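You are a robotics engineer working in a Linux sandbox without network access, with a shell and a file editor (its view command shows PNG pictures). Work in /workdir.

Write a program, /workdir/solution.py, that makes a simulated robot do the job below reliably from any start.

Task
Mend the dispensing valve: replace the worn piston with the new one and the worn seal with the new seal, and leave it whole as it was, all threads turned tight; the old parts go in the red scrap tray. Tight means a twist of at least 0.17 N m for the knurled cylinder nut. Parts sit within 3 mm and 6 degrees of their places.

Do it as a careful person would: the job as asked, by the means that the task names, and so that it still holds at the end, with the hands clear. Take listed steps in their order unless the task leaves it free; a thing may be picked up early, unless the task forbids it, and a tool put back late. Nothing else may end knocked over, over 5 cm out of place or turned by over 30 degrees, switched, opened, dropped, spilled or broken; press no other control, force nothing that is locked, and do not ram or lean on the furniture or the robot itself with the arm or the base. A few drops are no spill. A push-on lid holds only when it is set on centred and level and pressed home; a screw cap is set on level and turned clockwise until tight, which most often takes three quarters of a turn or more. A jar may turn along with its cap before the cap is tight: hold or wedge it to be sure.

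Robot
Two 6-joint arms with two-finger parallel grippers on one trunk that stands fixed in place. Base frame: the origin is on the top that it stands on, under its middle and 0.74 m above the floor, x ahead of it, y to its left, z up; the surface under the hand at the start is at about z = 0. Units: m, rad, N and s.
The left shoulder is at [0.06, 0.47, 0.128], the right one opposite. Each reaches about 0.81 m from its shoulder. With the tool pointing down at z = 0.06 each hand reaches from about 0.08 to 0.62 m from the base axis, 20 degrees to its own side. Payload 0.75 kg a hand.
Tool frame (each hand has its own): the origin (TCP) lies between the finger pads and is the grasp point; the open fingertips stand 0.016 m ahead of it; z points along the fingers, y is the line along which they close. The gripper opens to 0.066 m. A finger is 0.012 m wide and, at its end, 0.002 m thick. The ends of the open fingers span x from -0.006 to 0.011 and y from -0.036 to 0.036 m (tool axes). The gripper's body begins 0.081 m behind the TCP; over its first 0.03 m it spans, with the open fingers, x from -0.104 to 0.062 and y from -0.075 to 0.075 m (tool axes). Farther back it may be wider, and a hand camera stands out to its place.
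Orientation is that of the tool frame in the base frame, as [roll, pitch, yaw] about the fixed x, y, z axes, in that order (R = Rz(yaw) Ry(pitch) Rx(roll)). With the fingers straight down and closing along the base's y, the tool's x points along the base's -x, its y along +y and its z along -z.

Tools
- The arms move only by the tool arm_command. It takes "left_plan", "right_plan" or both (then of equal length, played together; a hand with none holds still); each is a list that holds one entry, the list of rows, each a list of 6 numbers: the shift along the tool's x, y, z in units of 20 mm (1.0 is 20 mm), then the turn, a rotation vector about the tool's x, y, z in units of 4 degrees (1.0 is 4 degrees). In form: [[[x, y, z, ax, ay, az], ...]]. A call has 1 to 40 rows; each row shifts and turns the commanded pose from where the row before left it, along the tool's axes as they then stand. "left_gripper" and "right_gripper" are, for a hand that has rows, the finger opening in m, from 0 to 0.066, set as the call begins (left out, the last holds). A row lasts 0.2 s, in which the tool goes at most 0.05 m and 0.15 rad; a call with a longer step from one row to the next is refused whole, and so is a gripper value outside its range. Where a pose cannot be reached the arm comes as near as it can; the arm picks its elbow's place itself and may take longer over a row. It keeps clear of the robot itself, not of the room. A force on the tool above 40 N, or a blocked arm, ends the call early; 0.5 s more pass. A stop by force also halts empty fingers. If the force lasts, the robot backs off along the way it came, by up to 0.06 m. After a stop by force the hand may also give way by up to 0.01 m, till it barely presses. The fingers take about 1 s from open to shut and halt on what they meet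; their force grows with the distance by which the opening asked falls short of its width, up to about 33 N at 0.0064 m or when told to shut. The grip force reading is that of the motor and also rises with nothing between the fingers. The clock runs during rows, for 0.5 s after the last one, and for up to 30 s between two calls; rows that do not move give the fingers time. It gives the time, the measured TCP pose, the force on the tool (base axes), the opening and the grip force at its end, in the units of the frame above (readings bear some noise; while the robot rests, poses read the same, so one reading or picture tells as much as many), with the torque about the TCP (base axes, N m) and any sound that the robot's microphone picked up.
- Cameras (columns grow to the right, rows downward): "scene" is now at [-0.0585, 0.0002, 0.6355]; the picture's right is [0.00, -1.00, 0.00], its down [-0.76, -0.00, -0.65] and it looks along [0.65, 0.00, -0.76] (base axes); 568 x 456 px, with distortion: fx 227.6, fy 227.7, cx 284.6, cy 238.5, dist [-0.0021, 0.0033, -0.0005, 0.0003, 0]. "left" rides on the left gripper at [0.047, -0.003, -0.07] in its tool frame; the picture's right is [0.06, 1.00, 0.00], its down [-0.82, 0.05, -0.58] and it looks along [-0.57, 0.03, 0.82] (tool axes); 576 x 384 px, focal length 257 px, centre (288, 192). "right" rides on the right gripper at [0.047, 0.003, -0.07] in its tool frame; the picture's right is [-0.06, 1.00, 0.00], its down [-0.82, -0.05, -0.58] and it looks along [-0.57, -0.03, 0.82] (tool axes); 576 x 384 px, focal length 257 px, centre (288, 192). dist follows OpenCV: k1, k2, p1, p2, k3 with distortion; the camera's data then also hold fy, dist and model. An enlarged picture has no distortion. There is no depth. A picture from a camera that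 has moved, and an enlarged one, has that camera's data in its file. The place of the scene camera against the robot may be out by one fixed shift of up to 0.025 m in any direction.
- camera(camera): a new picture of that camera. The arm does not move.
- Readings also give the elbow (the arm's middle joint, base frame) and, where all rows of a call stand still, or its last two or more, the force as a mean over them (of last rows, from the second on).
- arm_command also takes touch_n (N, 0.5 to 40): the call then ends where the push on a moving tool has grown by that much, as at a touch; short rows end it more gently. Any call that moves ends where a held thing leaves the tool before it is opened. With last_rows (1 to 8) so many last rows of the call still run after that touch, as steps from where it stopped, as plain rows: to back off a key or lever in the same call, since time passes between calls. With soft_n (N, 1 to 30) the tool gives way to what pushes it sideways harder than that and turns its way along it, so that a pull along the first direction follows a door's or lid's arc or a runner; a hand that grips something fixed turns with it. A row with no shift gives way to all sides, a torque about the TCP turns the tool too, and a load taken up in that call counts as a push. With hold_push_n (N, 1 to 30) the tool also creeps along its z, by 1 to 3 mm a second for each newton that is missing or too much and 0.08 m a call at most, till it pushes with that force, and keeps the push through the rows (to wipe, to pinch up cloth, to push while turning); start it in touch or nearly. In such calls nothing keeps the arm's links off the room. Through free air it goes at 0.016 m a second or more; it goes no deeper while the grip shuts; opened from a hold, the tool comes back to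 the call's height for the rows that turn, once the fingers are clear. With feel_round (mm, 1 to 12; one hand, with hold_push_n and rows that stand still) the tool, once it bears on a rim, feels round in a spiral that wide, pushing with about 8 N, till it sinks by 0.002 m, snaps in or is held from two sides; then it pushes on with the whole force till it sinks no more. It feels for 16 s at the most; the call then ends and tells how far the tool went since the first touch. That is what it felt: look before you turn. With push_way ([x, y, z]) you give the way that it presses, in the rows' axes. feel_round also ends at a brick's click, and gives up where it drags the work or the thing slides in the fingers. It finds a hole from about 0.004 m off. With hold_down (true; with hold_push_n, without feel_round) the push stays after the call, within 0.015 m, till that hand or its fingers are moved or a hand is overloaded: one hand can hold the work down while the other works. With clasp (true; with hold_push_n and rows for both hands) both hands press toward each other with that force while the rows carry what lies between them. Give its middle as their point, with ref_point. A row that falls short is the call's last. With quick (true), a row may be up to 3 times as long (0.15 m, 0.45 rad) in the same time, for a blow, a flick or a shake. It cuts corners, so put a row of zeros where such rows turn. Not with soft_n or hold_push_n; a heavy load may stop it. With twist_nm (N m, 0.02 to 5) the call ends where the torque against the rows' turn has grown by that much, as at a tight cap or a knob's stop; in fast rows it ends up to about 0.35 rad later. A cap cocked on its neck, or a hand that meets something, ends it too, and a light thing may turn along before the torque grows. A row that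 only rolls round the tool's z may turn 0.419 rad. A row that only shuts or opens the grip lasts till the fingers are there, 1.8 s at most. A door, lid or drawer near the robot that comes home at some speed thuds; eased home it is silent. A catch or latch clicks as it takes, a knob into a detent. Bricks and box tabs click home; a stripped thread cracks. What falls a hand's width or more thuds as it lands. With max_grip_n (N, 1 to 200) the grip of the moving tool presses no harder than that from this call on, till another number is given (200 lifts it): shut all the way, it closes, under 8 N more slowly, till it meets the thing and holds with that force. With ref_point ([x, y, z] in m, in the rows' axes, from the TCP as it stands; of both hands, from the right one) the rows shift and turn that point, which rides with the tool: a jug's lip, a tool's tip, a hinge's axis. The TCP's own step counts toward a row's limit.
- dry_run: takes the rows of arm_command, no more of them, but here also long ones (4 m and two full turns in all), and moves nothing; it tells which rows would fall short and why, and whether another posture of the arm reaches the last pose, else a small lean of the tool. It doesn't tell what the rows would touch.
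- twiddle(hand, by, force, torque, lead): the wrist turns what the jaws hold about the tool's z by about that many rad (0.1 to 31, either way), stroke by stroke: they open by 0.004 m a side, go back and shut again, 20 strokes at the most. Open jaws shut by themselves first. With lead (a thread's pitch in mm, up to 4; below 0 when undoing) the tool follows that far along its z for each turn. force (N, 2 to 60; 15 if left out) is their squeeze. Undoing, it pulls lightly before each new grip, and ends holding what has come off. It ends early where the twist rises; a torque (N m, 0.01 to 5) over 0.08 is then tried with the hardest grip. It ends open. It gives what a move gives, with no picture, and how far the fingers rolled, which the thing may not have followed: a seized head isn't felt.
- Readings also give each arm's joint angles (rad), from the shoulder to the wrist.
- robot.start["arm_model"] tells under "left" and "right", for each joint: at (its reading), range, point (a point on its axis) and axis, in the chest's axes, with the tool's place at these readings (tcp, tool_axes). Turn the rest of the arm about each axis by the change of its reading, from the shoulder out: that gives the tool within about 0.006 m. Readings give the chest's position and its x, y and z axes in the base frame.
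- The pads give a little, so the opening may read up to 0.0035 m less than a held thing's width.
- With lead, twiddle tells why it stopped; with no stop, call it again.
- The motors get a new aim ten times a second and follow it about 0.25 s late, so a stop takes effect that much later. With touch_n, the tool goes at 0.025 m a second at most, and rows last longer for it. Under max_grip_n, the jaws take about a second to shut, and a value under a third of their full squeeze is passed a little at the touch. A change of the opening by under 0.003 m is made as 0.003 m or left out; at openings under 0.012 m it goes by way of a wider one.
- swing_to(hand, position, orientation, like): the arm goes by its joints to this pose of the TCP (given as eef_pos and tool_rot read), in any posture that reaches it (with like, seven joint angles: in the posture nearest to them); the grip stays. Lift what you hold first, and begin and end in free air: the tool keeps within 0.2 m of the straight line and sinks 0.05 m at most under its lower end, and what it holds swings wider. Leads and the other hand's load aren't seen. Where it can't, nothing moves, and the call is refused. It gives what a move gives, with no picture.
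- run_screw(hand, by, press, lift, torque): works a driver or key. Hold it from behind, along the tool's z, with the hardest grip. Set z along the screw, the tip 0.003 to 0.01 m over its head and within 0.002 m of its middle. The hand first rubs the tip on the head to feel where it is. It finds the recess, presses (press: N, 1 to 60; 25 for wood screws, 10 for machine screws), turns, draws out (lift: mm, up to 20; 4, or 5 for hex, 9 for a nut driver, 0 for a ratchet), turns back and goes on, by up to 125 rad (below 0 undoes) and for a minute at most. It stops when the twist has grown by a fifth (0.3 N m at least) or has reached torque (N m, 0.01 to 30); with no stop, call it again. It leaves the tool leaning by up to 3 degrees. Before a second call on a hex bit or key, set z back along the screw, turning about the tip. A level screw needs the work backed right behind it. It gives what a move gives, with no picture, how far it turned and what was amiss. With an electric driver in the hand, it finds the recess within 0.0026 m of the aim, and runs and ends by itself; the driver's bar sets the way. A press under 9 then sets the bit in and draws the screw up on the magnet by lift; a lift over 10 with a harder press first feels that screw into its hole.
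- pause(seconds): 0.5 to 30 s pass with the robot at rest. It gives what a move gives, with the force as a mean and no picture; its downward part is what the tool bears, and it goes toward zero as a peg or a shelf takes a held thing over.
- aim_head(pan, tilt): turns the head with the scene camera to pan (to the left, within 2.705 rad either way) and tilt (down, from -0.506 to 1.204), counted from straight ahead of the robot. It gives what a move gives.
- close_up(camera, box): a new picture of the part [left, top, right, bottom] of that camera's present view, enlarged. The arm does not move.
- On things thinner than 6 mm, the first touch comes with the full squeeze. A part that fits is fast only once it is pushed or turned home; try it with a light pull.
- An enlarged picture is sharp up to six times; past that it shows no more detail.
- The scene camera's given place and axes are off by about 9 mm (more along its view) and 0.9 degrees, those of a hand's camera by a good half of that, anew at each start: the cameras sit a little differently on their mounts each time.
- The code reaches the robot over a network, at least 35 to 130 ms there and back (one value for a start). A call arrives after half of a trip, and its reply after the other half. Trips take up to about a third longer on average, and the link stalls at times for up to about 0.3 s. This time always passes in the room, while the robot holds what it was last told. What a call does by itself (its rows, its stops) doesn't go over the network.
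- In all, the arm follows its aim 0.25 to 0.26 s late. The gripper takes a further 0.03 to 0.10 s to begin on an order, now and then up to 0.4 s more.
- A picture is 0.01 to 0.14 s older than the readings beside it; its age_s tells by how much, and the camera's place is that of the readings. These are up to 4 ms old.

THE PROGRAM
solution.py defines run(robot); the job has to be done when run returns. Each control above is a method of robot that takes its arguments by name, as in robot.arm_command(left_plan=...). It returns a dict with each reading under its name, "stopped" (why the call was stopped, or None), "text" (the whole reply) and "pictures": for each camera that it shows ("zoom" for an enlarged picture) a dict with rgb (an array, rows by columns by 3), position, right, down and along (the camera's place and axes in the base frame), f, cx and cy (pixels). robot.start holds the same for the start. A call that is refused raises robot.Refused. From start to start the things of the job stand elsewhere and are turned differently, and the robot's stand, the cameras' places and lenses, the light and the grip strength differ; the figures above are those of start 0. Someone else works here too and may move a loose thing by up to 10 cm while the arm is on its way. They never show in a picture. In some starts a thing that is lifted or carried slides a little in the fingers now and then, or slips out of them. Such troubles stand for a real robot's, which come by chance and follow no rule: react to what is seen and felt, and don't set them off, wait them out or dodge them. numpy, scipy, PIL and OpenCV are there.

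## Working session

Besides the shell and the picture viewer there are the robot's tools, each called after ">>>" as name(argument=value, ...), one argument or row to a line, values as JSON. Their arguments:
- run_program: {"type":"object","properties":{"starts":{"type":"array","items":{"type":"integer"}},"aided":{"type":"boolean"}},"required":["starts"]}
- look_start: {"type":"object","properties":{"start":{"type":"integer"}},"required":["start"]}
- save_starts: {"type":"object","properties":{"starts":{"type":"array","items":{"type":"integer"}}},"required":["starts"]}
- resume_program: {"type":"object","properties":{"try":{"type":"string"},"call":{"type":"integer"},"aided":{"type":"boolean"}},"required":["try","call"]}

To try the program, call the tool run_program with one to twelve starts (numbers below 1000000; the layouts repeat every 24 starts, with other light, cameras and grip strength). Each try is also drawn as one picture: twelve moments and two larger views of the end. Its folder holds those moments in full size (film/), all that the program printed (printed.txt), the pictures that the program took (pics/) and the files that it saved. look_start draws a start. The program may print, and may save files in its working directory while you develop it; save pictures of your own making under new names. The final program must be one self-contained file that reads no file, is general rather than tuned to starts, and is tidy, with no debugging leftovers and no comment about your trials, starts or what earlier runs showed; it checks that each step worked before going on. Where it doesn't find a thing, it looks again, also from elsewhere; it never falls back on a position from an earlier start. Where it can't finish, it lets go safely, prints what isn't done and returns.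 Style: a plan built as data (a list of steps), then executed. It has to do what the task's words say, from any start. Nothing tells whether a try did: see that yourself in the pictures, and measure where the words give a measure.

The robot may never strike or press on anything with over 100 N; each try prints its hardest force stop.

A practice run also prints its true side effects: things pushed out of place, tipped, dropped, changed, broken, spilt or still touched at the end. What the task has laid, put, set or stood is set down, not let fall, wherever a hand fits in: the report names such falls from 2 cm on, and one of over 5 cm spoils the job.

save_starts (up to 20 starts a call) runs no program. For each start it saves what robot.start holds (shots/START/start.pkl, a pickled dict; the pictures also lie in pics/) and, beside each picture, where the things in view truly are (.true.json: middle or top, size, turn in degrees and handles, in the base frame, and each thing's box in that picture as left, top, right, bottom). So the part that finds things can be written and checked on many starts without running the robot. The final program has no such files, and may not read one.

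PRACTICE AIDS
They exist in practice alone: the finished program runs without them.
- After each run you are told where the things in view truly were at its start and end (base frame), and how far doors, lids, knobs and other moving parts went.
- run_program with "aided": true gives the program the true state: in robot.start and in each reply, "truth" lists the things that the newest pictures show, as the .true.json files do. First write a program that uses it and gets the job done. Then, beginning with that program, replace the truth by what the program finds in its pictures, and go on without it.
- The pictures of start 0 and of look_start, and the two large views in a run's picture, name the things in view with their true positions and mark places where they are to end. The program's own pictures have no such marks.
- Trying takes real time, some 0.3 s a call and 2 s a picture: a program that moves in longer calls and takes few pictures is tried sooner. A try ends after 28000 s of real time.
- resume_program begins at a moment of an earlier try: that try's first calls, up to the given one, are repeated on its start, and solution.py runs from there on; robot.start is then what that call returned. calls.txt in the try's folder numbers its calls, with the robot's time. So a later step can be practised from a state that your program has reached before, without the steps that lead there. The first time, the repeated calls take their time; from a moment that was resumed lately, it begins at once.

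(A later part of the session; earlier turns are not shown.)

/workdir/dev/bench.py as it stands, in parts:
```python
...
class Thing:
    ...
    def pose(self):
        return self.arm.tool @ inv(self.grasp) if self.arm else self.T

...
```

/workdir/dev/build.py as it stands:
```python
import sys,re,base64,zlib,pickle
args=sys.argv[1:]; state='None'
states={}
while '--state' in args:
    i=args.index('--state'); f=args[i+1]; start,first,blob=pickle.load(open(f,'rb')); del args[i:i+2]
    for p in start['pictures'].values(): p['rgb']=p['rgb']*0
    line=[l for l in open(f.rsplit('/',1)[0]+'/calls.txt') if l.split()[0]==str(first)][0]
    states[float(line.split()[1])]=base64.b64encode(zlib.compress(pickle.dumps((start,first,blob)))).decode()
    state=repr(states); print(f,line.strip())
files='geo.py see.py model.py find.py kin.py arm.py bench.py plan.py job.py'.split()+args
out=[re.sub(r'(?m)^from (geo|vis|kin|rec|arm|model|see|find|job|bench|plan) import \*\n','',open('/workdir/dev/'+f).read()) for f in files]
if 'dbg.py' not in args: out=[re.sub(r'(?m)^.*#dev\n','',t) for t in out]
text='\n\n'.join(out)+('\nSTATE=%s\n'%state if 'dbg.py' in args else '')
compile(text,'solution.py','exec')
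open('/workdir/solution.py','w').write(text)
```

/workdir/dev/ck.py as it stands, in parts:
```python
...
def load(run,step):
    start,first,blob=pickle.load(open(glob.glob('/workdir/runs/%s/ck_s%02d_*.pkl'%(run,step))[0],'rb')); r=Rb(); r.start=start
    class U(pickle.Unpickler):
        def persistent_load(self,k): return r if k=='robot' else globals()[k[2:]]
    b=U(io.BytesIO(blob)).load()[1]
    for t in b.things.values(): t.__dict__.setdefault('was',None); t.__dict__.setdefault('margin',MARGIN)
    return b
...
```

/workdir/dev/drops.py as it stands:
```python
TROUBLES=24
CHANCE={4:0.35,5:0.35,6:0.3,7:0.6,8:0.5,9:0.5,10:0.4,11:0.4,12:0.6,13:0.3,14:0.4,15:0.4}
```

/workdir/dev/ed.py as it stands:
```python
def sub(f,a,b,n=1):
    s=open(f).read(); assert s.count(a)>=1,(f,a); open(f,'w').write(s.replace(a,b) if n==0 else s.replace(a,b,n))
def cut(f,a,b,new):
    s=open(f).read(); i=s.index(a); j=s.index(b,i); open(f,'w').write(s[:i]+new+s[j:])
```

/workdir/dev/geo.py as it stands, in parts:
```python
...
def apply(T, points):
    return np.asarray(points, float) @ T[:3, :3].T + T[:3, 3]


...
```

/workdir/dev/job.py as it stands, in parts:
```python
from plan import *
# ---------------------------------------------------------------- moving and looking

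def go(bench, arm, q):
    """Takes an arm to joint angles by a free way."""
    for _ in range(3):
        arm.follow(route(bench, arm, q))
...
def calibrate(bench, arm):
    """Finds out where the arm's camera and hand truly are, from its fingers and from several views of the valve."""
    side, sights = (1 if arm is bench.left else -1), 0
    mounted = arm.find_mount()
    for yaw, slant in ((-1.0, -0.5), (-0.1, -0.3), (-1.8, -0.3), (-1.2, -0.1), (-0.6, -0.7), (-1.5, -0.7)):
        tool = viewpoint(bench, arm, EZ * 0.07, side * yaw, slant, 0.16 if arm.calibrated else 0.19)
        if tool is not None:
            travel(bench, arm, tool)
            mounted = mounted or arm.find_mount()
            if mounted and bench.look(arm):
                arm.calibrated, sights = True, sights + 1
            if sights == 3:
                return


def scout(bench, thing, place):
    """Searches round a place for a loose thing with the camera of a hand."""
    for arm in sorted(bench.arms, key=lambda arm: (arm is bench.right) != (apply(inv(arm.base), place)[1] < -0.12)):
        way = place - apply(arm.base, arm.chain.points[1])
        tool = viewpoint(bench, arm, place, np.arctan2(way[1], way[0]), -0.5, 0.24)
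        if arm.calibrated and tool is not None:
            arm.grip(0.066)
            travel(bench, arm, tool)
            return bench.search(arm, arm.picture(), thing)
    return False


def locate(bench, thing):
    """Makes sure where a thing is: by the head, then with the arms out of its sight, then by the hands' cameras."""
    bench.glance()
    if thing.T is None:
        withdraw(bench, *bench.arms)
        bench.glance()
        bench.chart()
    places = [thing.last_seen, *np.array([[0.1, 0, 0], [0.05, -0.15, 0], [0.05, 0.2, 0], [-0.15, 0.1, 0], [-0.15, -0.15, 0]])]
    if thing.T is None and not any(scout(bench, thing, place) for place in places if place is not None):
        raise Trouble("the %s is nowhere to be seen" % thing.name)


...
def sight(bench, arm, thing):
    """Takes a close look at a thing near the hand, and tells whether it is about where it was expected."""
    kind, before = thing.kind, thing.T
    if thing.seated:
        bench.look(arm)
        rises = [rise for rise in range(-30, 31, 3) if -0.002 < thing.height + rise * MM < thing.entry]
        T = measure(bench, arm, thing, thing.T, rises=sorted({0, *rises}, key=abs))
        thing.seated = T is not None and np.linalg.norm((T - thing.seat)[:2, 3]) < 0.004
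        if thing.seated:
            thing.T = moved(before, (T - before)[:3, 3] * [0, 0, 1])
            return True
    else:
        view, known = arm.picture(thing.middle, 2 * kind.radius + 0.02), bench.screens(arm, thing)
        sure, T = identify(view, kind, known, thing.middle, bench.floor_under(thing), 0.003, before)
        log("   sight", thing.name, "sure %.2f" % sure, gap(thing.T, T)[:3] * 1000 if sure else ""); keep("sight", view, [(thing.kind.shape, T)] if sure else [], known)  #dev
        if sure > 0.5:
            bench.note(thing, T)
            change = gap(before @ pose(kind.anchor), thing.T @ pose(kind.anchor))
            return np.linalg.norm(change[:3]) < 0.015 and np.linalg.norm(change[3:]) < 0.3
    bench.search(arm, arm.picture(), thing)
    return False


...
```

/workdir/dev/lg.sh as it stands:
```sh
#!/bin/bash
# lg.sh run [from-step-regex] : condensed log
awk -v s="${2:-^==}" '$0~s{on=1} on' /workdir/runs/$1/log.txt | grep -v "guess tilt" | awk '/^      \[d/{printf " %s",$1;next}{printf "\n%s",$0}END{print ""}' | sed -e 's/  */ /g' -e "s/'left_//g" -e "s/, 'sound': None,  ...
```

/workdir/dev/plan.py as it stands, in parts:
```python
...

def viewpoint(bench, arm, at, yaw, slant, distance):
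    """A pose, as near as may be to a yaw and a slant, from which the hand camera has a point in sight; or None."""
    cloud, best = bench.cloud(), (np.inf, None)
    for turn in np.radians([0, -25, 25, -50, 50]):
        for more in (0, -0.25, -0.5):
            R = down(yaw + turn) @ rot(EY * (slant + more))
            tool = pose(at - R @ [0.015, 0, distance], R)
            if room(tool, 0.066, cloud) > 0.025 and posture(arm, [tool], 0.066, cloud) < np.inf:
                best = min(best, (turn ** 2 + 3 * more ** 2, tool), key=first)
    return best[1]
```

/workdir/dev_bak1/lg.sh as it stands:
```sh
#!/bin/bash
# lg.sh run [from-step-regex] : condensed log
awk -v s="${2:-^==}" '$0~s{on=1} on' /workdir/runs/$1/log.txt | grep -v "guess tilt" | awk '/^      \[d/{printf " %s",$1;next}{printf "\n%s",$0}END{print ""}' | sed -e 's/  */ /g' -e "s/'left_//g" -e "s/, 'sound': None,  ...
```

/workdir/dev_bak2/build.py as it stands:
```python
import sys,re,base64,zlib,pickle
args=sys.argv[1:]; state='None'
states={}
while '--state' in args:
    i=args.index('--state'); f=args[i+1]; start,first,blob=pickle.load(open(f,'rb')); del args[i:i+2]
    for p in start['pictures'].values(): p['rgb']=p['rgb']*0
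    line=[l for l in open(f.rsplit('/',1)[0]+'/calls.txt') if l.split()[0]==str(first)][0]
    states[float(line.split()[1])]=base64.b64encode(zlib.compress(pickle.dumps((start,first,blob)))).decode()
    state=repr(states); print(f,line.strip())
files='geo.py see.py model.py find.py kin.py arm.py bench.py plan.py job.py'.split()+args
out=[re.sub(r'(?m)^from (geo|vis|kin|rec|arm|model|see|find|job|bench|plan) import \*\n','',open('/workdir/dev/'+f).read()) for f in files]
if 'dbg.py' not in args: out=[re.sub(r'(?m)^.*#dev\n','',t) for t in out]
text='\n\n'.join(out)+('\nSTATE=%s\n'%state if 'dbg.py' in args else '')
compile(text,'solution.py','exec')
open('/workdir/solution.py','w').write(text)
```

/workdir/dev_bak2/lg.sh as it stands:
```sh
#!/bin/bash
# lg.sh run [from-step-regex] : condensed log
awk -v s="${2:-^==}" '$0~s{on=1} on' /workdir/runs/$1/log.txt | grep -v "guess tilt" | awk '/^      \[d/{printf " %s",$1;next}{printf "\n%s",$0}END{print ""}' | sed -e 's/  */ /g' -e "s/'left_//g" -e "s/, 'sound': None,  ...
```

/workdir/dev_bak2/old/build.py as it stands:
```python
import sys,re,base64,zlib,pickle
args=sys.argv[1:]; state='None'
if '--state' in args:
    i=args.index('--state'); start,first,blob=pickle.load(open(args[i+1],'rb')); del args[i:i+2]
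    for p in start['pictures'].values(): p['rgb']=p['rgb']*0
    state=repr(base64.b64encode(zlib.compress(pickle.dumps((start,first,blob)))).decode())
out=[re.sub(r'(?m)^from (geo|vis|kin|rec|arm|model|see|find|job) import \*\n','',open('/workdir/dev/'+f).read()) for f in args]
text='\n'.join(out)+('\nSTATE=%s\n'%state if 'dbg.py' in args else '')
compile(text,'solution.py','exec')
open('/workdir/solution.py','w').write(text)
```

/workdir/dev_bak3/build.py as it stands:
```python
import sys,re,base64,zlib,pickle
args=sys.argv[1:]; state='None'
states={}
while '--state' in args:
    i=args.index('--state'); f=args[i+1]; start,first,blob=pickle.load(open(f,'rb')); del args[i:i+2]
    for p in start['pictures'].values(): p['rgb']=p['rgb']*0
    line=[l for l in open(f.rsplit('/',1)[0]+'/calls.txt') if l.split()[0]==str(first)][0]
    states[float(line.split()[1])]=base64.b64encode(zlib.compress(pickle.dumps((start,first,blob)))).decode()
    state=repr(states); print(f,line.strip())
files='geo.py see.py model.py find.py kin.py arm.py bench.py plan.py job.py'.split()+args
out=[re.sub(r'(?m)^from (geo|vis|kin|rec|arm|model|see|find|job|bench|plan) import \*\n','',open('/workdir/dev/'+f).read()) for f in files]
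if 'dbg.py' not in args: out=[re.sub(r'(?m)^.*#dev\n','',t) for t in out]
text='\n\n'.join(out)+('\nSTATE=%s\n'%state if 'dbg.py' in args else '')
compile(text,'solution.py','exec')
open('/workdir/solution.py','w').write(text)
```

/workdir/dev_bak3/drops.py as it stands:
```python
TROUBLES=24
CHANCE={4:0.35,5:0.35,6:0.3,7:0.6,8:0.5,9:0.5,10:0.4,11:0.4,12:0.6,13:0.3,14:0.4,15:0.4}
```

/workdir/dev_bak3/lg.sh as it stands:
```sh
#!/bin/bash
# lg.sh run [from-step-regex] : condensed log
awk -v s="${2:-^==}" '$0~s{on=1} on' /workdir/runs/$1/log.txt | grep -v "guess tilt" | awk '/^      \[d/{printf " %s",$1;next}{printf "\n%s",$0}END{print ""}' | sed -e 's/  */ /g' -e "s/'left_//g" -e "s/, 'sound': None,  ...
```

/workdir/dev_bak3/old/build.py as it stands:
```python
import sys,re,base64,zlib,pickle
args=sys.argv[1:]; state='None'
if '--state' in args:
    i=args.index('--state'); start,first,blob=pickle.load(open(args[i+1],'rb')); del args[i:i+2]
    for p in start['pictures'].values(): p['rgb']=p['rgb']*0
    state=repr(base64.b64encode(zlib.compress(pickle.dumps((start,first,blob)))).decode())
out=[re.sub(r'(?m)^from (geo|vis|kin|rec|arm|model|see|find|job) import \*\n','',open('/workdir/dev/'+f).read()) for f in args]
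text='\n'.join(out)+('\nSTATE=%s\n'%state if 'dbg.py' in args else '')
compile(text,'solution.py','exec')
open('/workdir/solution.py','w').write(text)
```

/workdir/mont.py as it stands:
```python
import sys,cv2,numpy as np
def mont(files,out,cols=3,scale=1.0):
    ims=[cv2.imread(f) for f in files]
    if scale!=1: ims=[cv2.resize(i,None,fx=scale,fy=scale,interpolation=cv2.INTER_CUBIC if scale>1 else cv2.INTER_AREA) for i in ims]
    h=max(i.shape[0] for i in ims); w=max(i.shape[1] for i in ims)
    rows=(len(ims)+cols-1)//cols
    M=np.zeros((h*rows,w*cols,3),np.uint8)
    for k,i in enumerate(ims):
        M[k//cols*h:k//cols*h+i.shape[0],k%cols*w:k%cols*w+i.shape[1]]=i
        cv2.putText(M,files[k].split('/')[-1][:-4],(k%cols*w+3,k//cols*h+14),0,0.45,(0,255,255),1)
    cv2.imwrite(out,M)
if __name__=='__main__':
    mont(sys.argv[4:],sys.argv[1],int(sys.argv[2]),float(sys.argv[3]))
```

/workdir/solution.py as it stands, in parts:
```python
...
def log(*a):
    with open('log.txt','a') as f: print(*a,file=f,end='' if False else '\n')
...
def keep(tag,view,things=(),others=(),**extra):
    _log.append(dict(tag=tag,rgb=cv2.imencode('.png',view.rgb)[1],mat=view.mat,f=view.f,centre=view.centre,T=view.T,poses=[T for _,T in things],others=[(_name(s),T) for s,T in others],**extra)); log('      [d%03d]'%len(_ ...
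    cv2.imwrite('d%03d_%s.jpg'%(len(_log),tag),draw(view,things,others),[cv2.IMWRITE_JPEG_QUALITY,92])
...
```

```bash
cd /workdir/dev; python3 - <<'E'
from ed import *
sub('job.py','''thing.seated = T is not None and np.linalg.norm((T - thing.seat)[:2, 3]) < 0.004''','''thing.seated = T is not None and np.linalg.norm((T - thing.seat)[:2, 3]) < 0.003''')
sub('plan.py','''def viewpoint(bench, arm, at, yaw, slant, distance):
    """A pose, as near as may be to a yaw and a slant, from which the hand camera has a point in sight; or None."""''','''def viewpoint(bench, arm, at, yaw, slant, ahead):
    """A pose, as near as may be to a yaw and a slant, at which a point lies so far ahead in the tool's axes; or None."""''')
sub('plan.py','tool = pose(at - R @ [0.015, 0, distance], R)','tool = pose(at - R @ ahead, R)')
sub('job.py','side * yaw, slant, 0.16 if arm.calibrated else 0.19)','side * yaw, slant, [0.015, 0, 0.16 if arm.calibrated else 0.19])')
sub('job.py','-0.5, 0.24)','-0.5, [-0.025, 0, 0.24])')
sub('job.py','''    places = [thing.last_seen, *np.array([[0.1, 0, 0], [0.05, -0.15, 0], [0.05, 0.2, 0], [-0.15, 0.1, 0], [-0.15, -0.15, 0]])]
''','''    places = [thing.last_seen, bench.things["tray"].last_seen, *ROUND]
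''')
sub('job.py','''# ---------------------------------------------------------------- moving and looking
''','''# ---------------------------------------------------------------- moving and looking

ROUND = np.array([[0.1, 0, 0], [0.05, -0.15, 0], [0.05, 0.2, 0], [-0.15, 0.1, 0], [-0.15, -0.15, 0]])

''')
E
cat > t37.py <<'E'
from ck import *
for run in ('041_start131','041_start132','040_start130','040_start128'):
    b=load(run,8); print(run,end=' ')
    for place in [b.things['tray'].last_seen,*ROUND,np.zeros(3)]:
        o=''
        for arm in b.arms:
            way=place-apply(arm.base,arm.chain.points[1])
            o+='LR'[arm is b.right] if viewpoint(b,arm,place,np.arctan2(way[1],way[0]),-0.5,[-0.025,0,0.24]) is not None else '-'
        print(o,end=' ')
    print()
E
python3 t37.py; W=130 ./lg.sh 041_start132 '^== 8' | grep -E "INDUCED|TROUBLE|sight|== " | head -20
```

```text
041_start131 LR LR LR LR LR LR LR 
041_start132 LR LR LR LR LR LR LR 
040_start130 LR LR LR LR LR LR LR 
040_start128 LR LR LR LR LR LR LR 
== 8 put the worn piston in the tray call 215 t 382 [d069]
 !! INDUCED DROP worn piston [ 35.84 137.67 145.57] tilt 35
 TROUBLE induced | call 231 [d076]
 TROUBLE the worn piston cannot be got at | call 281 [d117]
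 sight worn piston sure 0.93 [-0.86 -0.38 1.12] [d120]
 sight worn piston sure 0.44 [ 0.49 -0.37 1.11] [d124]
== 9 put the worn seal in the tray call 317 t 506 [d140]
 !! INDUCED DROP worn seal [ -0.96 3.5 177.5 ] tilt 5
 TROUBLE induced | call 334 [d147]
 TROUBLE the fingers have missed the worn seal | call 347
 TROUBLE the fingers have missed the worn seal | call 361
 TROUBLE the fingers have missed the worn seal | call 374
 TROUBLE the fingers have missed the worn seal | call 387
 TROUBLE the fingers have missed the worn seal | call 400
 TROUBLE the fingers have missed the worn seal | call 413
 TROUBLE the fingers have missed the worn seal | call 427
```

```bash
cd /workdir; R=runs/041_start132; W=150 dev/lg.sh 041_start132 '^== 8' 2>/dev/null | head -5 >/dev/null; cd dev; W=110 ./lg.sh 041_start132 '^== 8' | sed -n '13,75p' | grep -v "seek.*sure -\|seek.*sure 0.[0-2]" | cut -c1-110; cd ..; python3 mont.py pics/a.png 3 0.7 $R/d117_* $R/d120_* $R/d124_*
```

```text
 measure worn piston share 0.79 n 462 [ 0.71 -0.47 0.55 -46.26 -16.78 0.07] [d075]
 !! INDUCED DROP worn piston [ 35.84 137.67 145.57] tilt 35
 TROUBLE induced | call 231 [d076]
 seek worn piston [187.49 153.62 25. ] sure 0.39 [d081]
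 seek worn piston [192. 156.67 25. ] sure 0.40 [d086]
 tray amiss 0 of 19431 [d088]
 seek worn piston [187.49 153.62 25. ] sure 0.41 [d093]
 seek worn piston [192. 156.67 25. ] sure 0.39 [d097]
 tray amiss 0 of 19431 [d100]
 seek worn piston [182.15 220.28 25. ] sure 0.44 [d103]
 seek worn piston [184. 220.67 25. ] sure 0.44 [d111]
 tray amiss 0 of 19431
 travel t 463 miss [-2.17 -0.22 1.36 -4.1 0.46 -3.86] q [ 0.79 -0.54 2.18 0.01 1. 0.01]
 seek worn piston [182.15 230.95 25. ] sure 0.64 [d113] [d114]
 tray amiss 0 of 18963
 travel t 470 miss [ 1.41 -1.71 -5.8 7.32 12.55 0.17] q [ 0.41 -0.28 1.92 0.01 1. 0.01]
 seek worn piston [189.37 231.7 25. ] sure 0.64 [d116]
 TROUBLE the worn piston cannot be got at | call 281 [d117]
 tray amiss 0 of 19431 [d118]
 tray amiss 0 of 19431 [d119]
 tray amiss 0 of 19431
 travel t 478 miss [-0.75 0.97 -1.91 1.51 4.93 4.08] q [ 0.32 0.17 2.02 0.39 0.49 -0.64]
 sight worn piston sure 0.93 [-0.86 -0.38 1.12] [d120]
 move t 482 miss [ 1.22 0.41 1.09 0.14 -0.28 0.38] w 0.0468 F [-6.3, 3.2, 0.2]
 measure worn piston share 0.80 n 343 [ 1.58 2.25 -0.17 0.98 1.34 -4.81] [d121]
 move t 484 miss [-0.28 -1.49 0.47 -3.8 -2.61 -2.56] w 0.0470 F [3.2, -2.1, 1.5]
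 move t 486 miss [-0.26 0.11 -0.3 1.85 0.13 0.59] w 0.0470 F [-2.2, 0.5, 0.5]
 move t 490 miss [-0.46 0.54 -3.7 -1.16 8.74 4.42] w 0.0325 F [2.5, -0.7, -3.5]
 measure worn piston share 0.76 n 310 [ 1.51 -0.57 -1.52 -36.19 -43.55 7.55] [d122]
 travel t 498 miss [ 0.05 1.95 -1. 3.84 1.85 -2.33] q [-0.05 -0.01 2.49 1.09 1.07 -2.36]
 tray amiss 0 of 13032
 measure worn piston share 0.82 n 280 [ 0.01 1.96 1.09 15.28 -0.78 -1.78] [d123]
 move t 502 miss [ 2.67 -0.19 3.07 1.67 -9.32 6.6 ] w 0.0325 F [-0.9, 0.6, 5.7]
 move t 506 miss [ 2.36 -0.33 2.72 2.51 -13.58 4.41] w 0.0464 F [-0.3, -0.9, -3.5]
```

View /workdir/pics/a.png

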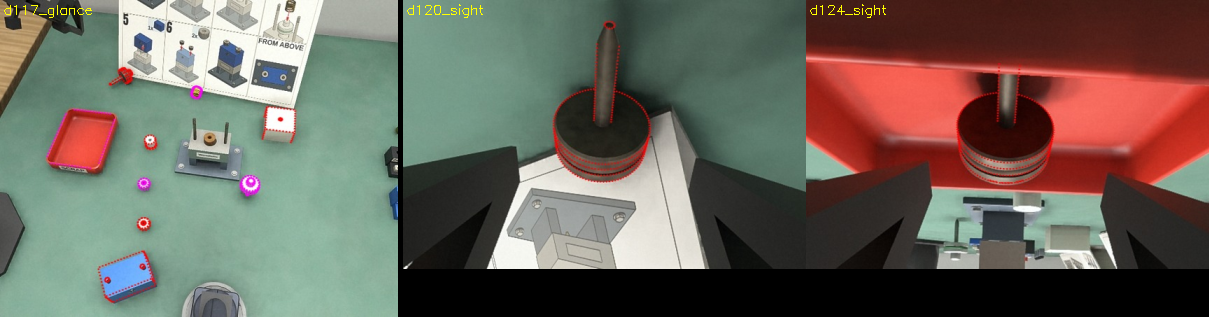

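```bash
cd /workdir/dev; python3 build.py dbg.py drops.py
```

```text
(no output)
```

>>> run_program(
  starts=[133,134,135,136,137,138],
)

```text
start 133: the program ran to its end; ended at 1158 s after 680 calls; force stops 0; side effects: none; picture: runs/042_start133/film.png
truly, at the start (base frame, m): new seal middle [0.218, -0.111, 0.011], turned 100.0 degrees; new piston middle [0.174, -0.007, 0.025], turned -124.0 degrees; blue air cylinder middle [0.3, 0.15, 0.098], turned -90.0 degrees; knurled cylinder nut middle [0.3, 0.179, 0.131], turned -90.0 degrees; knurled cylinder nut middle [0.3, 0.121, 0.131], turned -90.0 degrees; scrap top [0.3, 0.415, 0.004], turned -90.0 degrees; red scrap tray middle [0.3, 0.415, 0.014], turned -90.0 degrees; manifold bar middle [0.272, -0.5, 0.035], turned -90.0 degrees; knurled coil nut middle [0.435, -0.366, 0.007], turned -90.0 degrees; valve leaflet middle [0.592, 0.304, 0.133], turned -90.0 degrees; black valve coil middle [0.251, -0.285, 0.016], turned -90.0 degrees; blue valve coil middle [0.343, -0.285, 0.016], turned -90.0 degrees; knurled coil nut middle [0.435, -0.308, 0.007], turned -90.0 degrees; valve island leaflet middle [0.609, -0.5, 0.133], turned -90.0 degrees; blue valve coil middle [0.251, -0.223, 0.016], turned -90.0 degrees; black valve coil middle [0.343, -0.223, 0.016], turned -90.0 degrees
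truly, at the end (base frame, m): blue air cylinder middle [0.3, 0.15, 0.098], turned -90.0 degrees; knurled cylinder nut middle [0.3, 0.179, 0.131], turned 26.0 degrees; knurled cylinder nut middle [0.3, 0.121, 0.131], turned 12.0 degrees; worn piston middle [0.302, 0.422, 0.017], turned 45.0 degrees; worn seal middle [0.26, 0.415, 0.015], turned 0.0 degrees; scrap top [0.301, 0.416, 0.004], turned -89.0 degrees; manifold bar middle [0.272, -0.5, 0.035], turned -90.0 degrees; red scrap tray middle [0.301, 0.416, 0.014], turned -89.0 degrees; knurled coil nut middle [0.435, -0.366, 0.007], turned -90.0 degrees; black valve coil middle [0.251, -0.285, 0.016], turned -90.0 degrees; blue valve coil middle [0.343, -0.285, 0.016], turned -90.0 degrees; knurled coil nut middle [0.435, -0.308, 0.007], turned -90.0 degrees; valve island leaflet middle [0.609, -0.5, 0.133], turned -90.0 degrees; blue valve coil middle [0.251, -0.223, 0.016], turned -90.0 degrees; black valve coil middle [0.343, -0.223, 0.016], turned -90.0 degrees; knurled coil nut middle [0.435, -0.25, 0.007], turned -90.0 degrees
Trouble: induced.
Trouble: induced.
Trouble: the worn piston is not where it was.
Trouble: the new seal is not where it was.

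start 134: the program ran to its end; ended at 1833 s after 997 calls; force stops 1, the hardest at 40 N; side effects: none; picture: runs/042_start134/film.png
truly, at the start (base frame, m): new seal middle [0.372, 0.053, 0.011], turned -30.0 degrees; new piston middle [0.205, 0.116, 0.029], turned -44.0 degrees; blue air cylinder middle [0.3, 0.05, 0.098], turned -90.0 degrees; knurled cylinder nut middle [0.3, 0.079, 0.131], turned -90.0 degrees; knurled cylinder nut middle [0.3, 0.021, 0.131], turned -90.0 degrees; scrap top [0.3, 0.315, 0.004], turned -90.0 degrees; red scrap tray middle [0.3, 0.315, 0.014], turned -90.0 degrees; black valve coil middle [0.251, -0.385, 0.016], turned -90.0 degrees; blue valve coil middle [0.343, -0.385, 0.016], turned -90.0 degrees; valve leaflet middle [0.564, 0.19, 0.133], turned -81.0 degrees; manifold bar middle [0.272, -0.6, 0.035], turned -90.0 degrees; knurled coil nut middle [0.435, -0.466, 0.007], turned -90.0 degrees; blue valve coil middle [0.251, -0.323, 0.016], turned -90.0 degrees; black valve coil middle [0.343, -0.323, 0.016], turned -90.0 degrees; knurled coil nut middle [0.435, -0.408, 0.007], turned -90.0 degrees; knurled coil nut middle [0.435, -0.35, 0.007], turned -90.0 degrees
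truly, at the end (base frame, m): new piston middle [0.3, 0.05, 0.079], turned -120.0 degrees; yellow return spring middle [0.301, 0.049, 0.108], turned -126.0 degrees; blue air cylinder middle [0.077, 0.163, 0.024], turned 91.0 degrees; knurled cylinder nut middle [0.38, 0.17, 0.007], turned -2.0 degrees; knurled cylinder nut middle [0.239, 0.188, 0.007], turned 139.0 degrees; worn piston middle [0.305, 0.323, 0.017], turned -147.0 degrees; worn seal middle [0.258, 0.311, 0.015], turned 0.0 degrees; scrap top [0.3, 0.315, 0.004], turned -90.0 degrees; black valve coil middle [0.251, -0.385, 0.016], turned -90.0 degrees; blue valve coil middle [0.343, -0.385, 0.016], turned -90.0 degrees; manifold bar middle [0.272, -0.6, 0.035], turned -90.0 degrees; blue valve coil middle [0.251, -0.323, 0.016], turned -90.0 degrees; knurled coil nut middle [0.435, -0.466, 0.007], turned -90.0 degrees; black valve coil middle [0.343, -0.323, 0.016], turned -90.0 degrees; knurled coil nut middle [0.435, -0.408, 0.007], turned -90.0 degrees; red scrap tray middle [0.3, 0.315, 0.014], turned -90.0 degrees
Trouble: induced.
Trouble: the right nut is not where it was.
Trouble: induced.
Trouble: induced.
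Trouble: induced.
Trouble: the cylinder does not go in.
Trouble: the cylinder is stuck above its seat.
Trouble: the cylinder does not go in.
Trouble: the cylinder does not go in.
Trouble: the cylinder does not go in.
Trouble: the cylinder does not go in.
Trouble: the cylinder does not go in.
NOT DONE fit the cylinder

start 135: the program ran to its end; ended at 1155 s after 682 calls; force stops 0; side effects: none; picture: runs/042_start135/film.png
truly, at the start (base frame, m): new seal middle [0.175, 0.023, 0.011], turned -150.0 degrees; new piston middle [0.339, 0.186, 0.029], turned 77.0 degrees; blue air cylinder middle [0.3, 0.05, 0.098], turned -90.0 degrees; knurled cylinder nut middle [0.3, 0.079, 0.131], turned -90.0 degrees; knurled cylinder nut middle [0.3, 0.021, 0.131], turned -90.0 degrees; scrap top [0.3, 0.315, 0.004], turned -90.0 degrees; red scrap tray middle [0.3, 0.315, 0.014], turned -90.0 degrees; black valve coil middle [0.251, -0.385, 0.016], turned -90.0 degrees; blue valve coil middle [0.343, -0.385, 0.016], turned -90.0 degrees; manifold bar middle [0.272, -0.6, 0.035], turned -90.0 degrees; knurled coil nut middle [0.435, -0.466, 0.007], turned -90.0 degrees; blue valve coil middle [0.251, -0.323, 0.016], turned -90.0 degrees; black valve coil middle [0.343, -0.323, 0.016], turned -90.0 degrees; knurled coil nut middle [0.435, -0.408, 0.007], turned -90.0 degrees; valve leaflet middle [0.539, 0.209, 0.133], turned -107.0 degrees; knurled coil nut middle [0.435, -0.35, 0.007], turned -90.0 degrees
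truly, at the end (base frame, m): new seal middle [0.3, 0.05, 0.073], turned -165.0 degrees; new piston middle [0.3, 0.05, 0.079], turned 46.0 degrees; yellow return spring middle [0.299, 0.05, 0.108], turned 129.0 degrees; blue air cylinder middle [0.255, 0.147, 0.038], turned 77.0 degrees; knurled cylinder nut middle [0.192, -0.132, 0.007], turned -146.0 degrees; knurled cylinder nut middle [0.141, 0.151, 0.007], turned 17.0 degrees; worn piston middle [0.306, 0.303, 0.017], turned 115.0 degrees; worn seal middle [0.259, 0.314, 0.015], turned 0.0 degrees; scrap top [0.301, 0.314, 0.004], turned -90.0 degrees; black valve coil middle [0.251, -0.385, 0.016], turned -90.0 degrees; blue valve coil middle [0.343, -0.385, 0.016], turned -90.0 degrees; manifold bar middle [0.272, -0.6, 0.035], turned -90.0 degrees; knurled coil nut middle [0.435, -0.466, 0.007], turned -90.0 degrees; blue valve coil middle [0.251, -0.323, 0.016], turned -90.0 degrees; red scrap tray middle [0.301, 0.314, 0.014], turned -90.0 degrees; black valve coil middle [0.343, -0.323, 0.016], turned -90.0 degrees
Trouble: induced.
Trouble: induced.
Trouble: the spring is not where it was.
Trouble: induced.
Trouble: the spring cannot be got at.
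Trouble: induced.
Trouble: the cylinder is not where it was.
Trouble: the cylinder is not where it was.
Trouble: the cylinder is not where it was.
Trouble: the cylinder is not where it was.
Trouble: the cylinder is not where it was.
Trouble: the cylinder is not where it was.
Trouble: the cylinder is not where it was.
NOT DONE fit the cylinder

start 136: the program ran to its end; ended at 1605 s after 1004 calls; force stops 0; side effects: none; picture: runs/042_start136/film.png
truly, at the start (base frame, m): new seal middle [0.172, 0.162, 0.011], turned 121.0 degrees; new piston middle [0.379, 0.006, 0.029], turned 32.0 degrees; blue air cylinder middle [0.3, 0.05, 0.098], turned -90.0 degrees; knurled cylinder nut middle [0.3, 0.079, 0.131], turned -90.0 degrees; knurled cylinder nut middle [0.3, 0.021, 0.131], turned -90.0 degrees; scrap top [0.3, 0.315, 0.004], turned -90.0 degrees; black valve coil middle [0.251, -0.385, 0.016], turned -90.0 degrees; blue valve coil middle [0.343, -0.385, 0.016], turned -90.0 degrees; red scrap tray middle [0.3, 0.315, 0.014], turned -90.0 degrees; manifold bar middle [0.272, -0.6, 0.035], turned -90.0 degrees; knurled coil nut middle [0.435, -0.466, 0.007], turned -90.0 degrees; blue valve coil middle [0.251, -0.323, 0.016], turned -90.0 degrees; black valve coil middle [0.343, -0.323, 0.016], turned -90.0 degrees; knurled coil nut middle [0.435, -0.408, 0.007], turned -90.0 degrees; knurled coil nut middle [0.435, -0.35, 0.007], turned -90.0 degrees; valve leaflet middle [0.564, 0.183, 0.133], turned -92.0 degrees
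truly, at the end (base frame, m): blue air cylinder middle [0.3, 0.05, 0.098], turned -90.0 degrees; knurled cylinder nut middle [0.417, 0.284, 0.007], turned -79.0 degrees; knurled cylinder nut middle [0.273, 0.002, 0.018], turned -48.0 degrees; worn piston middle [0.297, 0.324, 0.017], turned -158.0 degrees; worn seal middle [0.275, 0.297, 0.015], turned 27.0 degrees; scrap top [0.3, 0.315, 0.004], turned -90.0 degrees; black valve coil middle [0.251, -0.385, 0.016], turned -90.0 degrees; blue valve coil middle [0.343, -0.385, 0.016], turned -90.0 degrees; manifold bar middle [0.272, -0.6, 0.035], turned -90.0 degrees; knurled coil nut middle [0.435, -0.466, 0.007], turned -90.0 degrees; blue valve coil middle [0.251, -0.323, 0.016], turned -90.0 degrees; black valve coil middle [0.343, -0.323, 0.016], turned -90.0 degrees; knurled coil nut middle [0.435, -0.408, 0.007], turned -90.0 degrees; red scrap tray middle [0.3, 0.315, 0.014], turned -90.0 degrees; knurled coil nut middle [0.435, -0.35, 0.007], turned -90.0 degrees; valve island leaflet middle [0.609, -0.6, 0.133], turned -90.0 degrees
Trouble: induced.
Trouble: the left arm was stopped: stopped in row 10 (left hand): the held thing left the tool; the commanded pose is now the measured one.
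Trouble: induced.
Trouble: induced.
Trouble: the worn piston is not where it was.
Trouble: the worn piston cannot be got at.
Trouble: induced.
Trouble: induced.
Trouble: the new seal cannot be got at.
Trouble: the new seal is not where it was.
Trouble: the new piston is not where it was.
Trouble: induced.
Trouble: the right nut cannot be got at.
Trouble: the right nut is not where it was.
Trouble: the right nut is not where it was.
Trouble: the right nut is not where it was.
Trouble: the right nut is not where it was.
Trouble: induced.
Trouble: the right nut is not where it was.
Trouble: the right nut is not where it was.
NOT DONE screw the right nut tight

start 137: the program ran to its end; ended at 2013 s after 1163 calls; force stops 0; side effects: none; picture: runs/042_start137/film.png
truly, at the start (base frame, m): new seal middle [0.186, 0.082, 0.011], turned -135.0 degrees; new piston middle [0.382, 0.155, 0.029], turned -78.0 degrees; blue air cylinder middle [0.3, 0.1, 0.098], turned -90.0 degrees; knurled cylinder nut middle [0.3, 0.129, 0.131], turned -90.0 degrees; knurled cylinder nut middle [0.3, 0.071, 0.131], turned -90.0 degrees; scrap top [0.3, 0.365, 0.004], turned -90.0 degrees; manifold bar middle [0.272, -0.55, 0.035], turned -90.0 degrees; red scrap tray middle [0.3, 0.365, 0.014], turned -90.0 degrees; black valve coil middle [0.251, -0.335, 0.016], turned -90.0 degrees; blue valve coil middle [0.343, -0.335, 0.016], turned -90.0 degrees; knurled coil nut middle [0.435, -0.416, 0.007], turned -90.0 degrees; knurled coil nut middle [0.435, -0.358, 0.007], turned -90.0 degrees; blue valve coil middle [0.251, -0.273, 0.016], turned -90.0 degrees; black valve coil middle [0.343, -0.273, 0.016], turned -90.0 degrees; knurled coil nut middle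 [0.435, -0.3, 0.007], turned -90.0 degrees; valve island leaflet middle [0.609, -0.55, 0.133], turned -90.0 degrees
truly, at the end (base frame, m): new seal middle [0.3, 0.1, 0.073], turned -120.0 degrees; new piston middle [0.475, 0.061, 0.017], turned 154.0 degrees; yellow return spring middle [0.254, 0.184, 0.01], turned -63.0 degrees; blue air cylinder middle [0.1, 0.178, 0.026], turned -90.0 degrees; knurled cylinder nut middle [0.207, 0.121, 0.007], turned -28.0 degrees; knurled cylinder nut middle [0.201, 0.198, 0.007], turned 29.0 degrees; worn piston middle [0.306, 0.373, 0.017], turned -149.0 degrees; worn seal middle [0.258, 0.36, 0.015], turned 0.0 degrees; scrap top [0.3, 0.365, 0.004], turned -90.0 degrees; manifold bar middle [0.272, -0.55, 0.035], turned -90.0 degrees; red scrap tray middle [0.3, 0.365, 0.014], turned -90.0 degrees; black valve coil middle [0.251, -0.335, 0.016], turned -90.0 degrees; blue valve coil middle [0.343, -0.335, 0.016], turned -90.0 degrees; knurled coil nut middle [0.435, -0.416, 0.007], turned -90.0 degrees; knurled coil nut middle [0.435, -0.358, 0.007], turned -90.0 degrees; blue valve coil middle [0.251, -0.273, 0.016], turned -90.0 degrees
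Trouble: induced.
Trouble: induced.
Trouble: the spring is not where it was.
Trouble: induced.
Trouble: the new piston is nowhere to be seen.
Trouble: the new piston cannot be got at.
Trouble: the new piston is nowhere to be seen.
Trouble: the new piston is nowhere to be seen.
Trouble: the new piston cannot be got at.
Trouble: the new piston is nowhere to be seen.
Trouble: the new piston is nowhere to be seen.
NOT DONE fit the new piston

start 138: the program ran to its end; ended at 951 s after 496 calls; force stops 0; side effects: none; picture: runs/042_start138/film.png
truly, at the start (base frame, m): new seal middle [0.343, 0.169, 0.011], turned -150.0 degrees; new piston middle [0.484, -0.095, 0.029], turned 29.0 degrees; blue air cylinder middle [0.3, 0.05, 0.098], turned -90.0 degrees; knurled cylinder nut middle [0.3, 0.079, 0.131], turned -90.0 degrees; knurled cylinder nut middle [0.3, 0.021, 0.131], turned -90.0 degrees; scrap top [0.3, 0.315, 0.004], turned -90.0 degrees; black valve coil middle [0.251, -0.385, 0.016], turned -90.0 degrees; blue valve coil middle [0.343, -0.385, 0.016], turned -90.0 degrees; manifold bar middle [0.272, -0.6, 0.035], turned -90.0 degrees; knurled coil nut middle [0.435, -0.466, 0.007], turned -90.0 degrees; blue valve coil middle [0.251, -0.323, 0.016], turned -90.0 degrees; black valve coil middle [0.343, -0.323, 0.016], turned -90.0 degrees; knurled coil nut middle [0.435, -0.408, 0.007], turned -90.0 degrees; red scrap tray middle [0.3, 0.315, 0.014], turned -90.0 degrees; knurled coil nut middle [0.435, -0.35, 0.007], turned -90.0 degrees; valve leaflet middle [0.524, 0.186, 0.133], turned -85.0 degrees
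truly, at the end (base frame, m): new seal middle [0.3, 0.05, 0.073], turned 72.0 degrees; new piston middle [0.3, 0.05, 0.079], turned -73.0 degrees; yellow return spring middle [0.424, 0.118, 0.01], turned -179.0 degrees; blue air cylinder middle [0.145, 0.06, 0.026], turned -155.0 degrees; knurled cylinder nut middle [0.241, 0.189, 0.007], turned 57.0 degrees; knurled cylinder nut middle [0.16, 0.171, 0.007], turned 14.0 degrees; worn piston middle [0.298, 0.304, 0.017], turned -180.0 degrees; worn seal middle [0.258, 0.314, 0.015], turned 0.0 degrees; scrap top [0.3, 0.315, 0.004], turned -90.0 degrees; black valve coil middle [0.251, -0.385, 0.016], turned -90.0 degrees; blue valve coil middle [0.343, -0.385, 0.016], turned -90.0 degrees; manifold bar middle [0.272, -0.6, 0.035], turned -90.0 degrees; knurled coil nut middle [0.435, -0.466, 0.007], turned -90.0 degrees; blue valve coil middle [0.251, -0.323, 0.016], turned -90.0 degrees; black valve coil middle [0.343, -0.323, 0.016], turned -90.0 degrees; knurled coil nut middle [0.435, -0.408, 0.007], turned -90.0 degrees
Trouble: induced.
Trouble: induced.
Trouble: the spring is not where it was.
Trouble: induced.
Trouble: induced.
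Trouble: the spring cannot be got at.
Trouble: the spring cannot be got at.
Trouble: the spring cannot be got at.
Trouble: the spring cannot be got at.
Trouble: the spring cannot be got at.
Trouble: the spring cannot be got at.
Trouble: the spring cannot be got at.
Trouble: the spring cannot be got at.
NOT DONE fit the spring
```

```bash
cd /workdir/dev; W=120 ./lg.sh 042_start138 '^== 12' | grep -v "tray amiss\|seek.*sure -\|seek.*sure 0.[0-2]" | head -30; echo; W=120 ./lg.sh 042_start137 '^== 11' | grep -v "tray amiss\|seek.*sure -\|seek.*sure 0.[0-2]" | head -36
```

```text
== 12 fit the spring call 450 t 891 [d147]
 travel t 897 miss [ -2.79 0.71 4.91 -11.51 -10.51 -1.45] q [ 0.74 -0.27 2.01 0.04 0.91 0.03]
 seek spring [121.44 71.65 10. ] sure 0.59 [d148]
 seek spring [121. 70.83 10. ] sure 0.64 [d149]
 TROUBLE the spring cannot be got at | call 456 [d150]
 travel t 904 miss [ 1.81 0.51 -3.3 6.72 10.17 1.17] q [ 0.74 -0.28 2.02 0.04 0.91 0.03]
 seek spring [121.58 71.55 10. ] sure 0.61 [d151]
 TROUBLE the spring cannot be got at | call 461 [d152]
 travel t 909 miss [ 0.33 -0.08 -0.32 5.31 -0.16 -2.14] q [ 0.74 -0.28 2.02 0.04 0.91 0.03]
 seek spring [121.95 71.05 10. ] sure 0.58 [d153]
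 seek spring [121. 70.83 10. ] sure 0.61 [d154]
 TROUBLE the spring cannot be got at | call 467 [d155]
 travel t 917 miss [ 0.62 -0.89 2.1 -4.64 -7.35 -3.24] q [ 0.74 -0.28 2.02 0.04 0.91 0.03]
 seek spring [122. 71.54 10. ] sure 0.60 [d156]
 seek spring [121. 70.83 10. ] sure 0.60 [d157]
 TROUBLE the spring cannot be got at | call 473 [d158]
 travel t 925 miss [ 0.38 0.17 0.56 -0.08 -0.79 4.46] q [ 0.74 -0.28 2.02 0.04 0.91 0.03]
 seek spring [121.95 71.57 10. ] sure 0.61 [d159]
 TROUBLE the spring cannot be got at | call 478 [d160]
 travel t 931 miss [ 0.1 -0.12 0.59 -3.43 3.38 4.89] q [ 0.74 -0.28 2.02 0.04 0.91 0.03]
 seek spring [121.89 71.42 10. ] sure 0.60 [d161]
 seek spring [121. 70.83 10. ] sure 0.56 [d162]
 TROUBLE the spring cannot be got at | call 484 [d163]
 travel t 938 miss [-0.09 0.47 -0.31 1.02 4.42 -5.1 ] q [ 0.74 -0.28 2.02 0.04 0.91 0.03]
 seek spring [122.17 71.32 10. ] sure 0.61 [d164]
 TROUBLE the spring cannot be got at | call 489 [d165]
 travel t 944 miss [ 0.23 -0.14 0.66 0.74 -4.53 -3.87] q [ 0.74 -0.28 2.02 0.04 0.91 0.03]
 seek spring [122.21 71.52 10. ] sure 0.59 [d166]
 seek spring [121. 70.83 10. ] sure 0.60 [d167]


== 11 fit the new piston call 321 t 584 [d120]
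 travel t 592 miss [ 0.27 -0.62 0.79 -2.65 0.05 -0.19] q [0.78 0.37 1.51 0.01 1.24 0.53]
 sight new piston sure 1.11 [-0.87 0.2 0.01] [d121]
 move t 596 miss [-0.63 0.02 -0.08 -2.52 -3.77 -0.6 ] w 0.0473 F [-1.0, 0.2, 0.3]
 measure new piston share 0.88 n 551 [ 0.25 0.11 -0.02 1.26 -3.99 -0. ] [d122]
 move t 598 miss [ 0.04 -0.66 1.37 -3.31 -1.23 -1.48] w 0.0473 F [-0.2, 0.6, -0.2]
 move t 600 miss [-0.14 1.32 -2.45 6.87 6.94 -0.18] w 0.0473 F [-2.9, 3.5, -1.2]
 move t 602 miss [-0.05 0.16 -0.99 3.57 1.2 0.71] w 0.0473 F [-1.3, 1.9, -1.8]
 move t 606 miss [ 0.79 -1.59 -0.47 -1.52 -1.75 1.29] w 0.0325 F [8.6, -7.6, 0.2]
 measure new piston share 0.88 n 468 [ 0.14 0.1 0.78 -3.48 -4.95 -0.01] [d123]
 !! INDUCED DROP new piston [ 64.31 34.13 127.34] tilt 3
 TROUBLE induced | call 336 [d124]
 seek new piston [192.08 177.76 25. ] sure 0.39 [d127]
 seek new piston [181.41 1.76 25. ] sure 0.37 [d128]
 seek new piston [192. 180.67 25. ] sure 0.33 [d131]
 seek new piston [192.08 177.76 25. ] sure 0.32 [d140]
 travel t 662 miss [ 2.07 2.5 -0.05 7.47 -0.99 7.38] q [ 0.84 -0.46 2.2 0.01 0.87 0.02]
 travel t 694 miss [ 1.02 -0.13 0.21 18.93 -10.5 -0.01] q [-1.38 -0.7 2.58 0.59 1.73 -2.27]
 seek new piston [152.08 7.09 25. ] sure 0.36 [d166]
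 travel t 722 miss [ 0.59 -1.98 -9.52 26.16 18.92 1.62] q [ 0.83 -0.29 2.06 0.01 0.84 0.02]
 travel t 744 miss [-0.1 0.39 -1.73 6.65 3.13 -3.51] q [1.07 0.02 1.73 0.01 0.86 0.02]
 seek new piston [ 173.41 -110.24 25. ] sure 0.30 [d183]
 travel t 767 miss [ 0.77 0.13 4.72 1.23 -33. 4.36] q [-0.15 -0.69 2.34 0.48 1.26 -1.19]
 seek new piston [165.41 -16.91 25. ] sure 0.38 [d199]
 seek new piston [165.33 -16.67 25. ] sure 0.36 [d203]
 travel t 800 miss [-0.8 0.03 -3.3 10.26 18.57 2.06] q [ 0.34 -0.44 2.18 0.5 1.5 -1.84]
 travel t 818 miss [ 0.93 0.74 -2.82 11.42 -3.28 -1.6 ] q [ 1.41 -0.19 1.97 0.01 0.84 0.02]
 TROUBLE the new piston is nowhere to be seen | call 456 [d220]
 seek new piston [210.74 124.43 25. ] sure 0.38 [d221]
 seek new piston [192.08 177.76 25. ] sure 0.31 [d235]
 travel t 881 miss [ 2.57 1.65 -0.46 5.04 -0.89 7.38] q [ 0.84 -0.46 2.2 0.01 0.87 0.02]
 travel t 910 miss [ 0.39 -1.72 1.19 20.64 -10.4 -2.61] q [-1.38 -0.7 2.58 0.59 1.73 -2.27]
 travel t 937 miss [ 0.3 -0.68 -9.14 22.29 13.9 -0.51] q [ 0.83 -0.29 2.06 0.01 0.84 0.02]
 travel t 958 miss [ 1.82 0.18 -2.86 7.12 3.92 -1.7 ] q [1.07 0.02 1.73 0.01 0.86 0.02]
 travel t 979 miss [ -0.07 -0.76 4.65 3.47 -20.68 0.2 ] q [-0.15 -0.69 2.34 0.48 1.26 -1.19]
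```

```bash
cd /workdir/dev; python3 build.py; grep -c "#dev\|log(\|keep(" ../solution.py; wc -l ../solution.py; cp -r /workdir/dev /workdir/dev_bak4; cp ../solution.py ../solution_v2.py
```

```text
1
1954 ../solution.py
```

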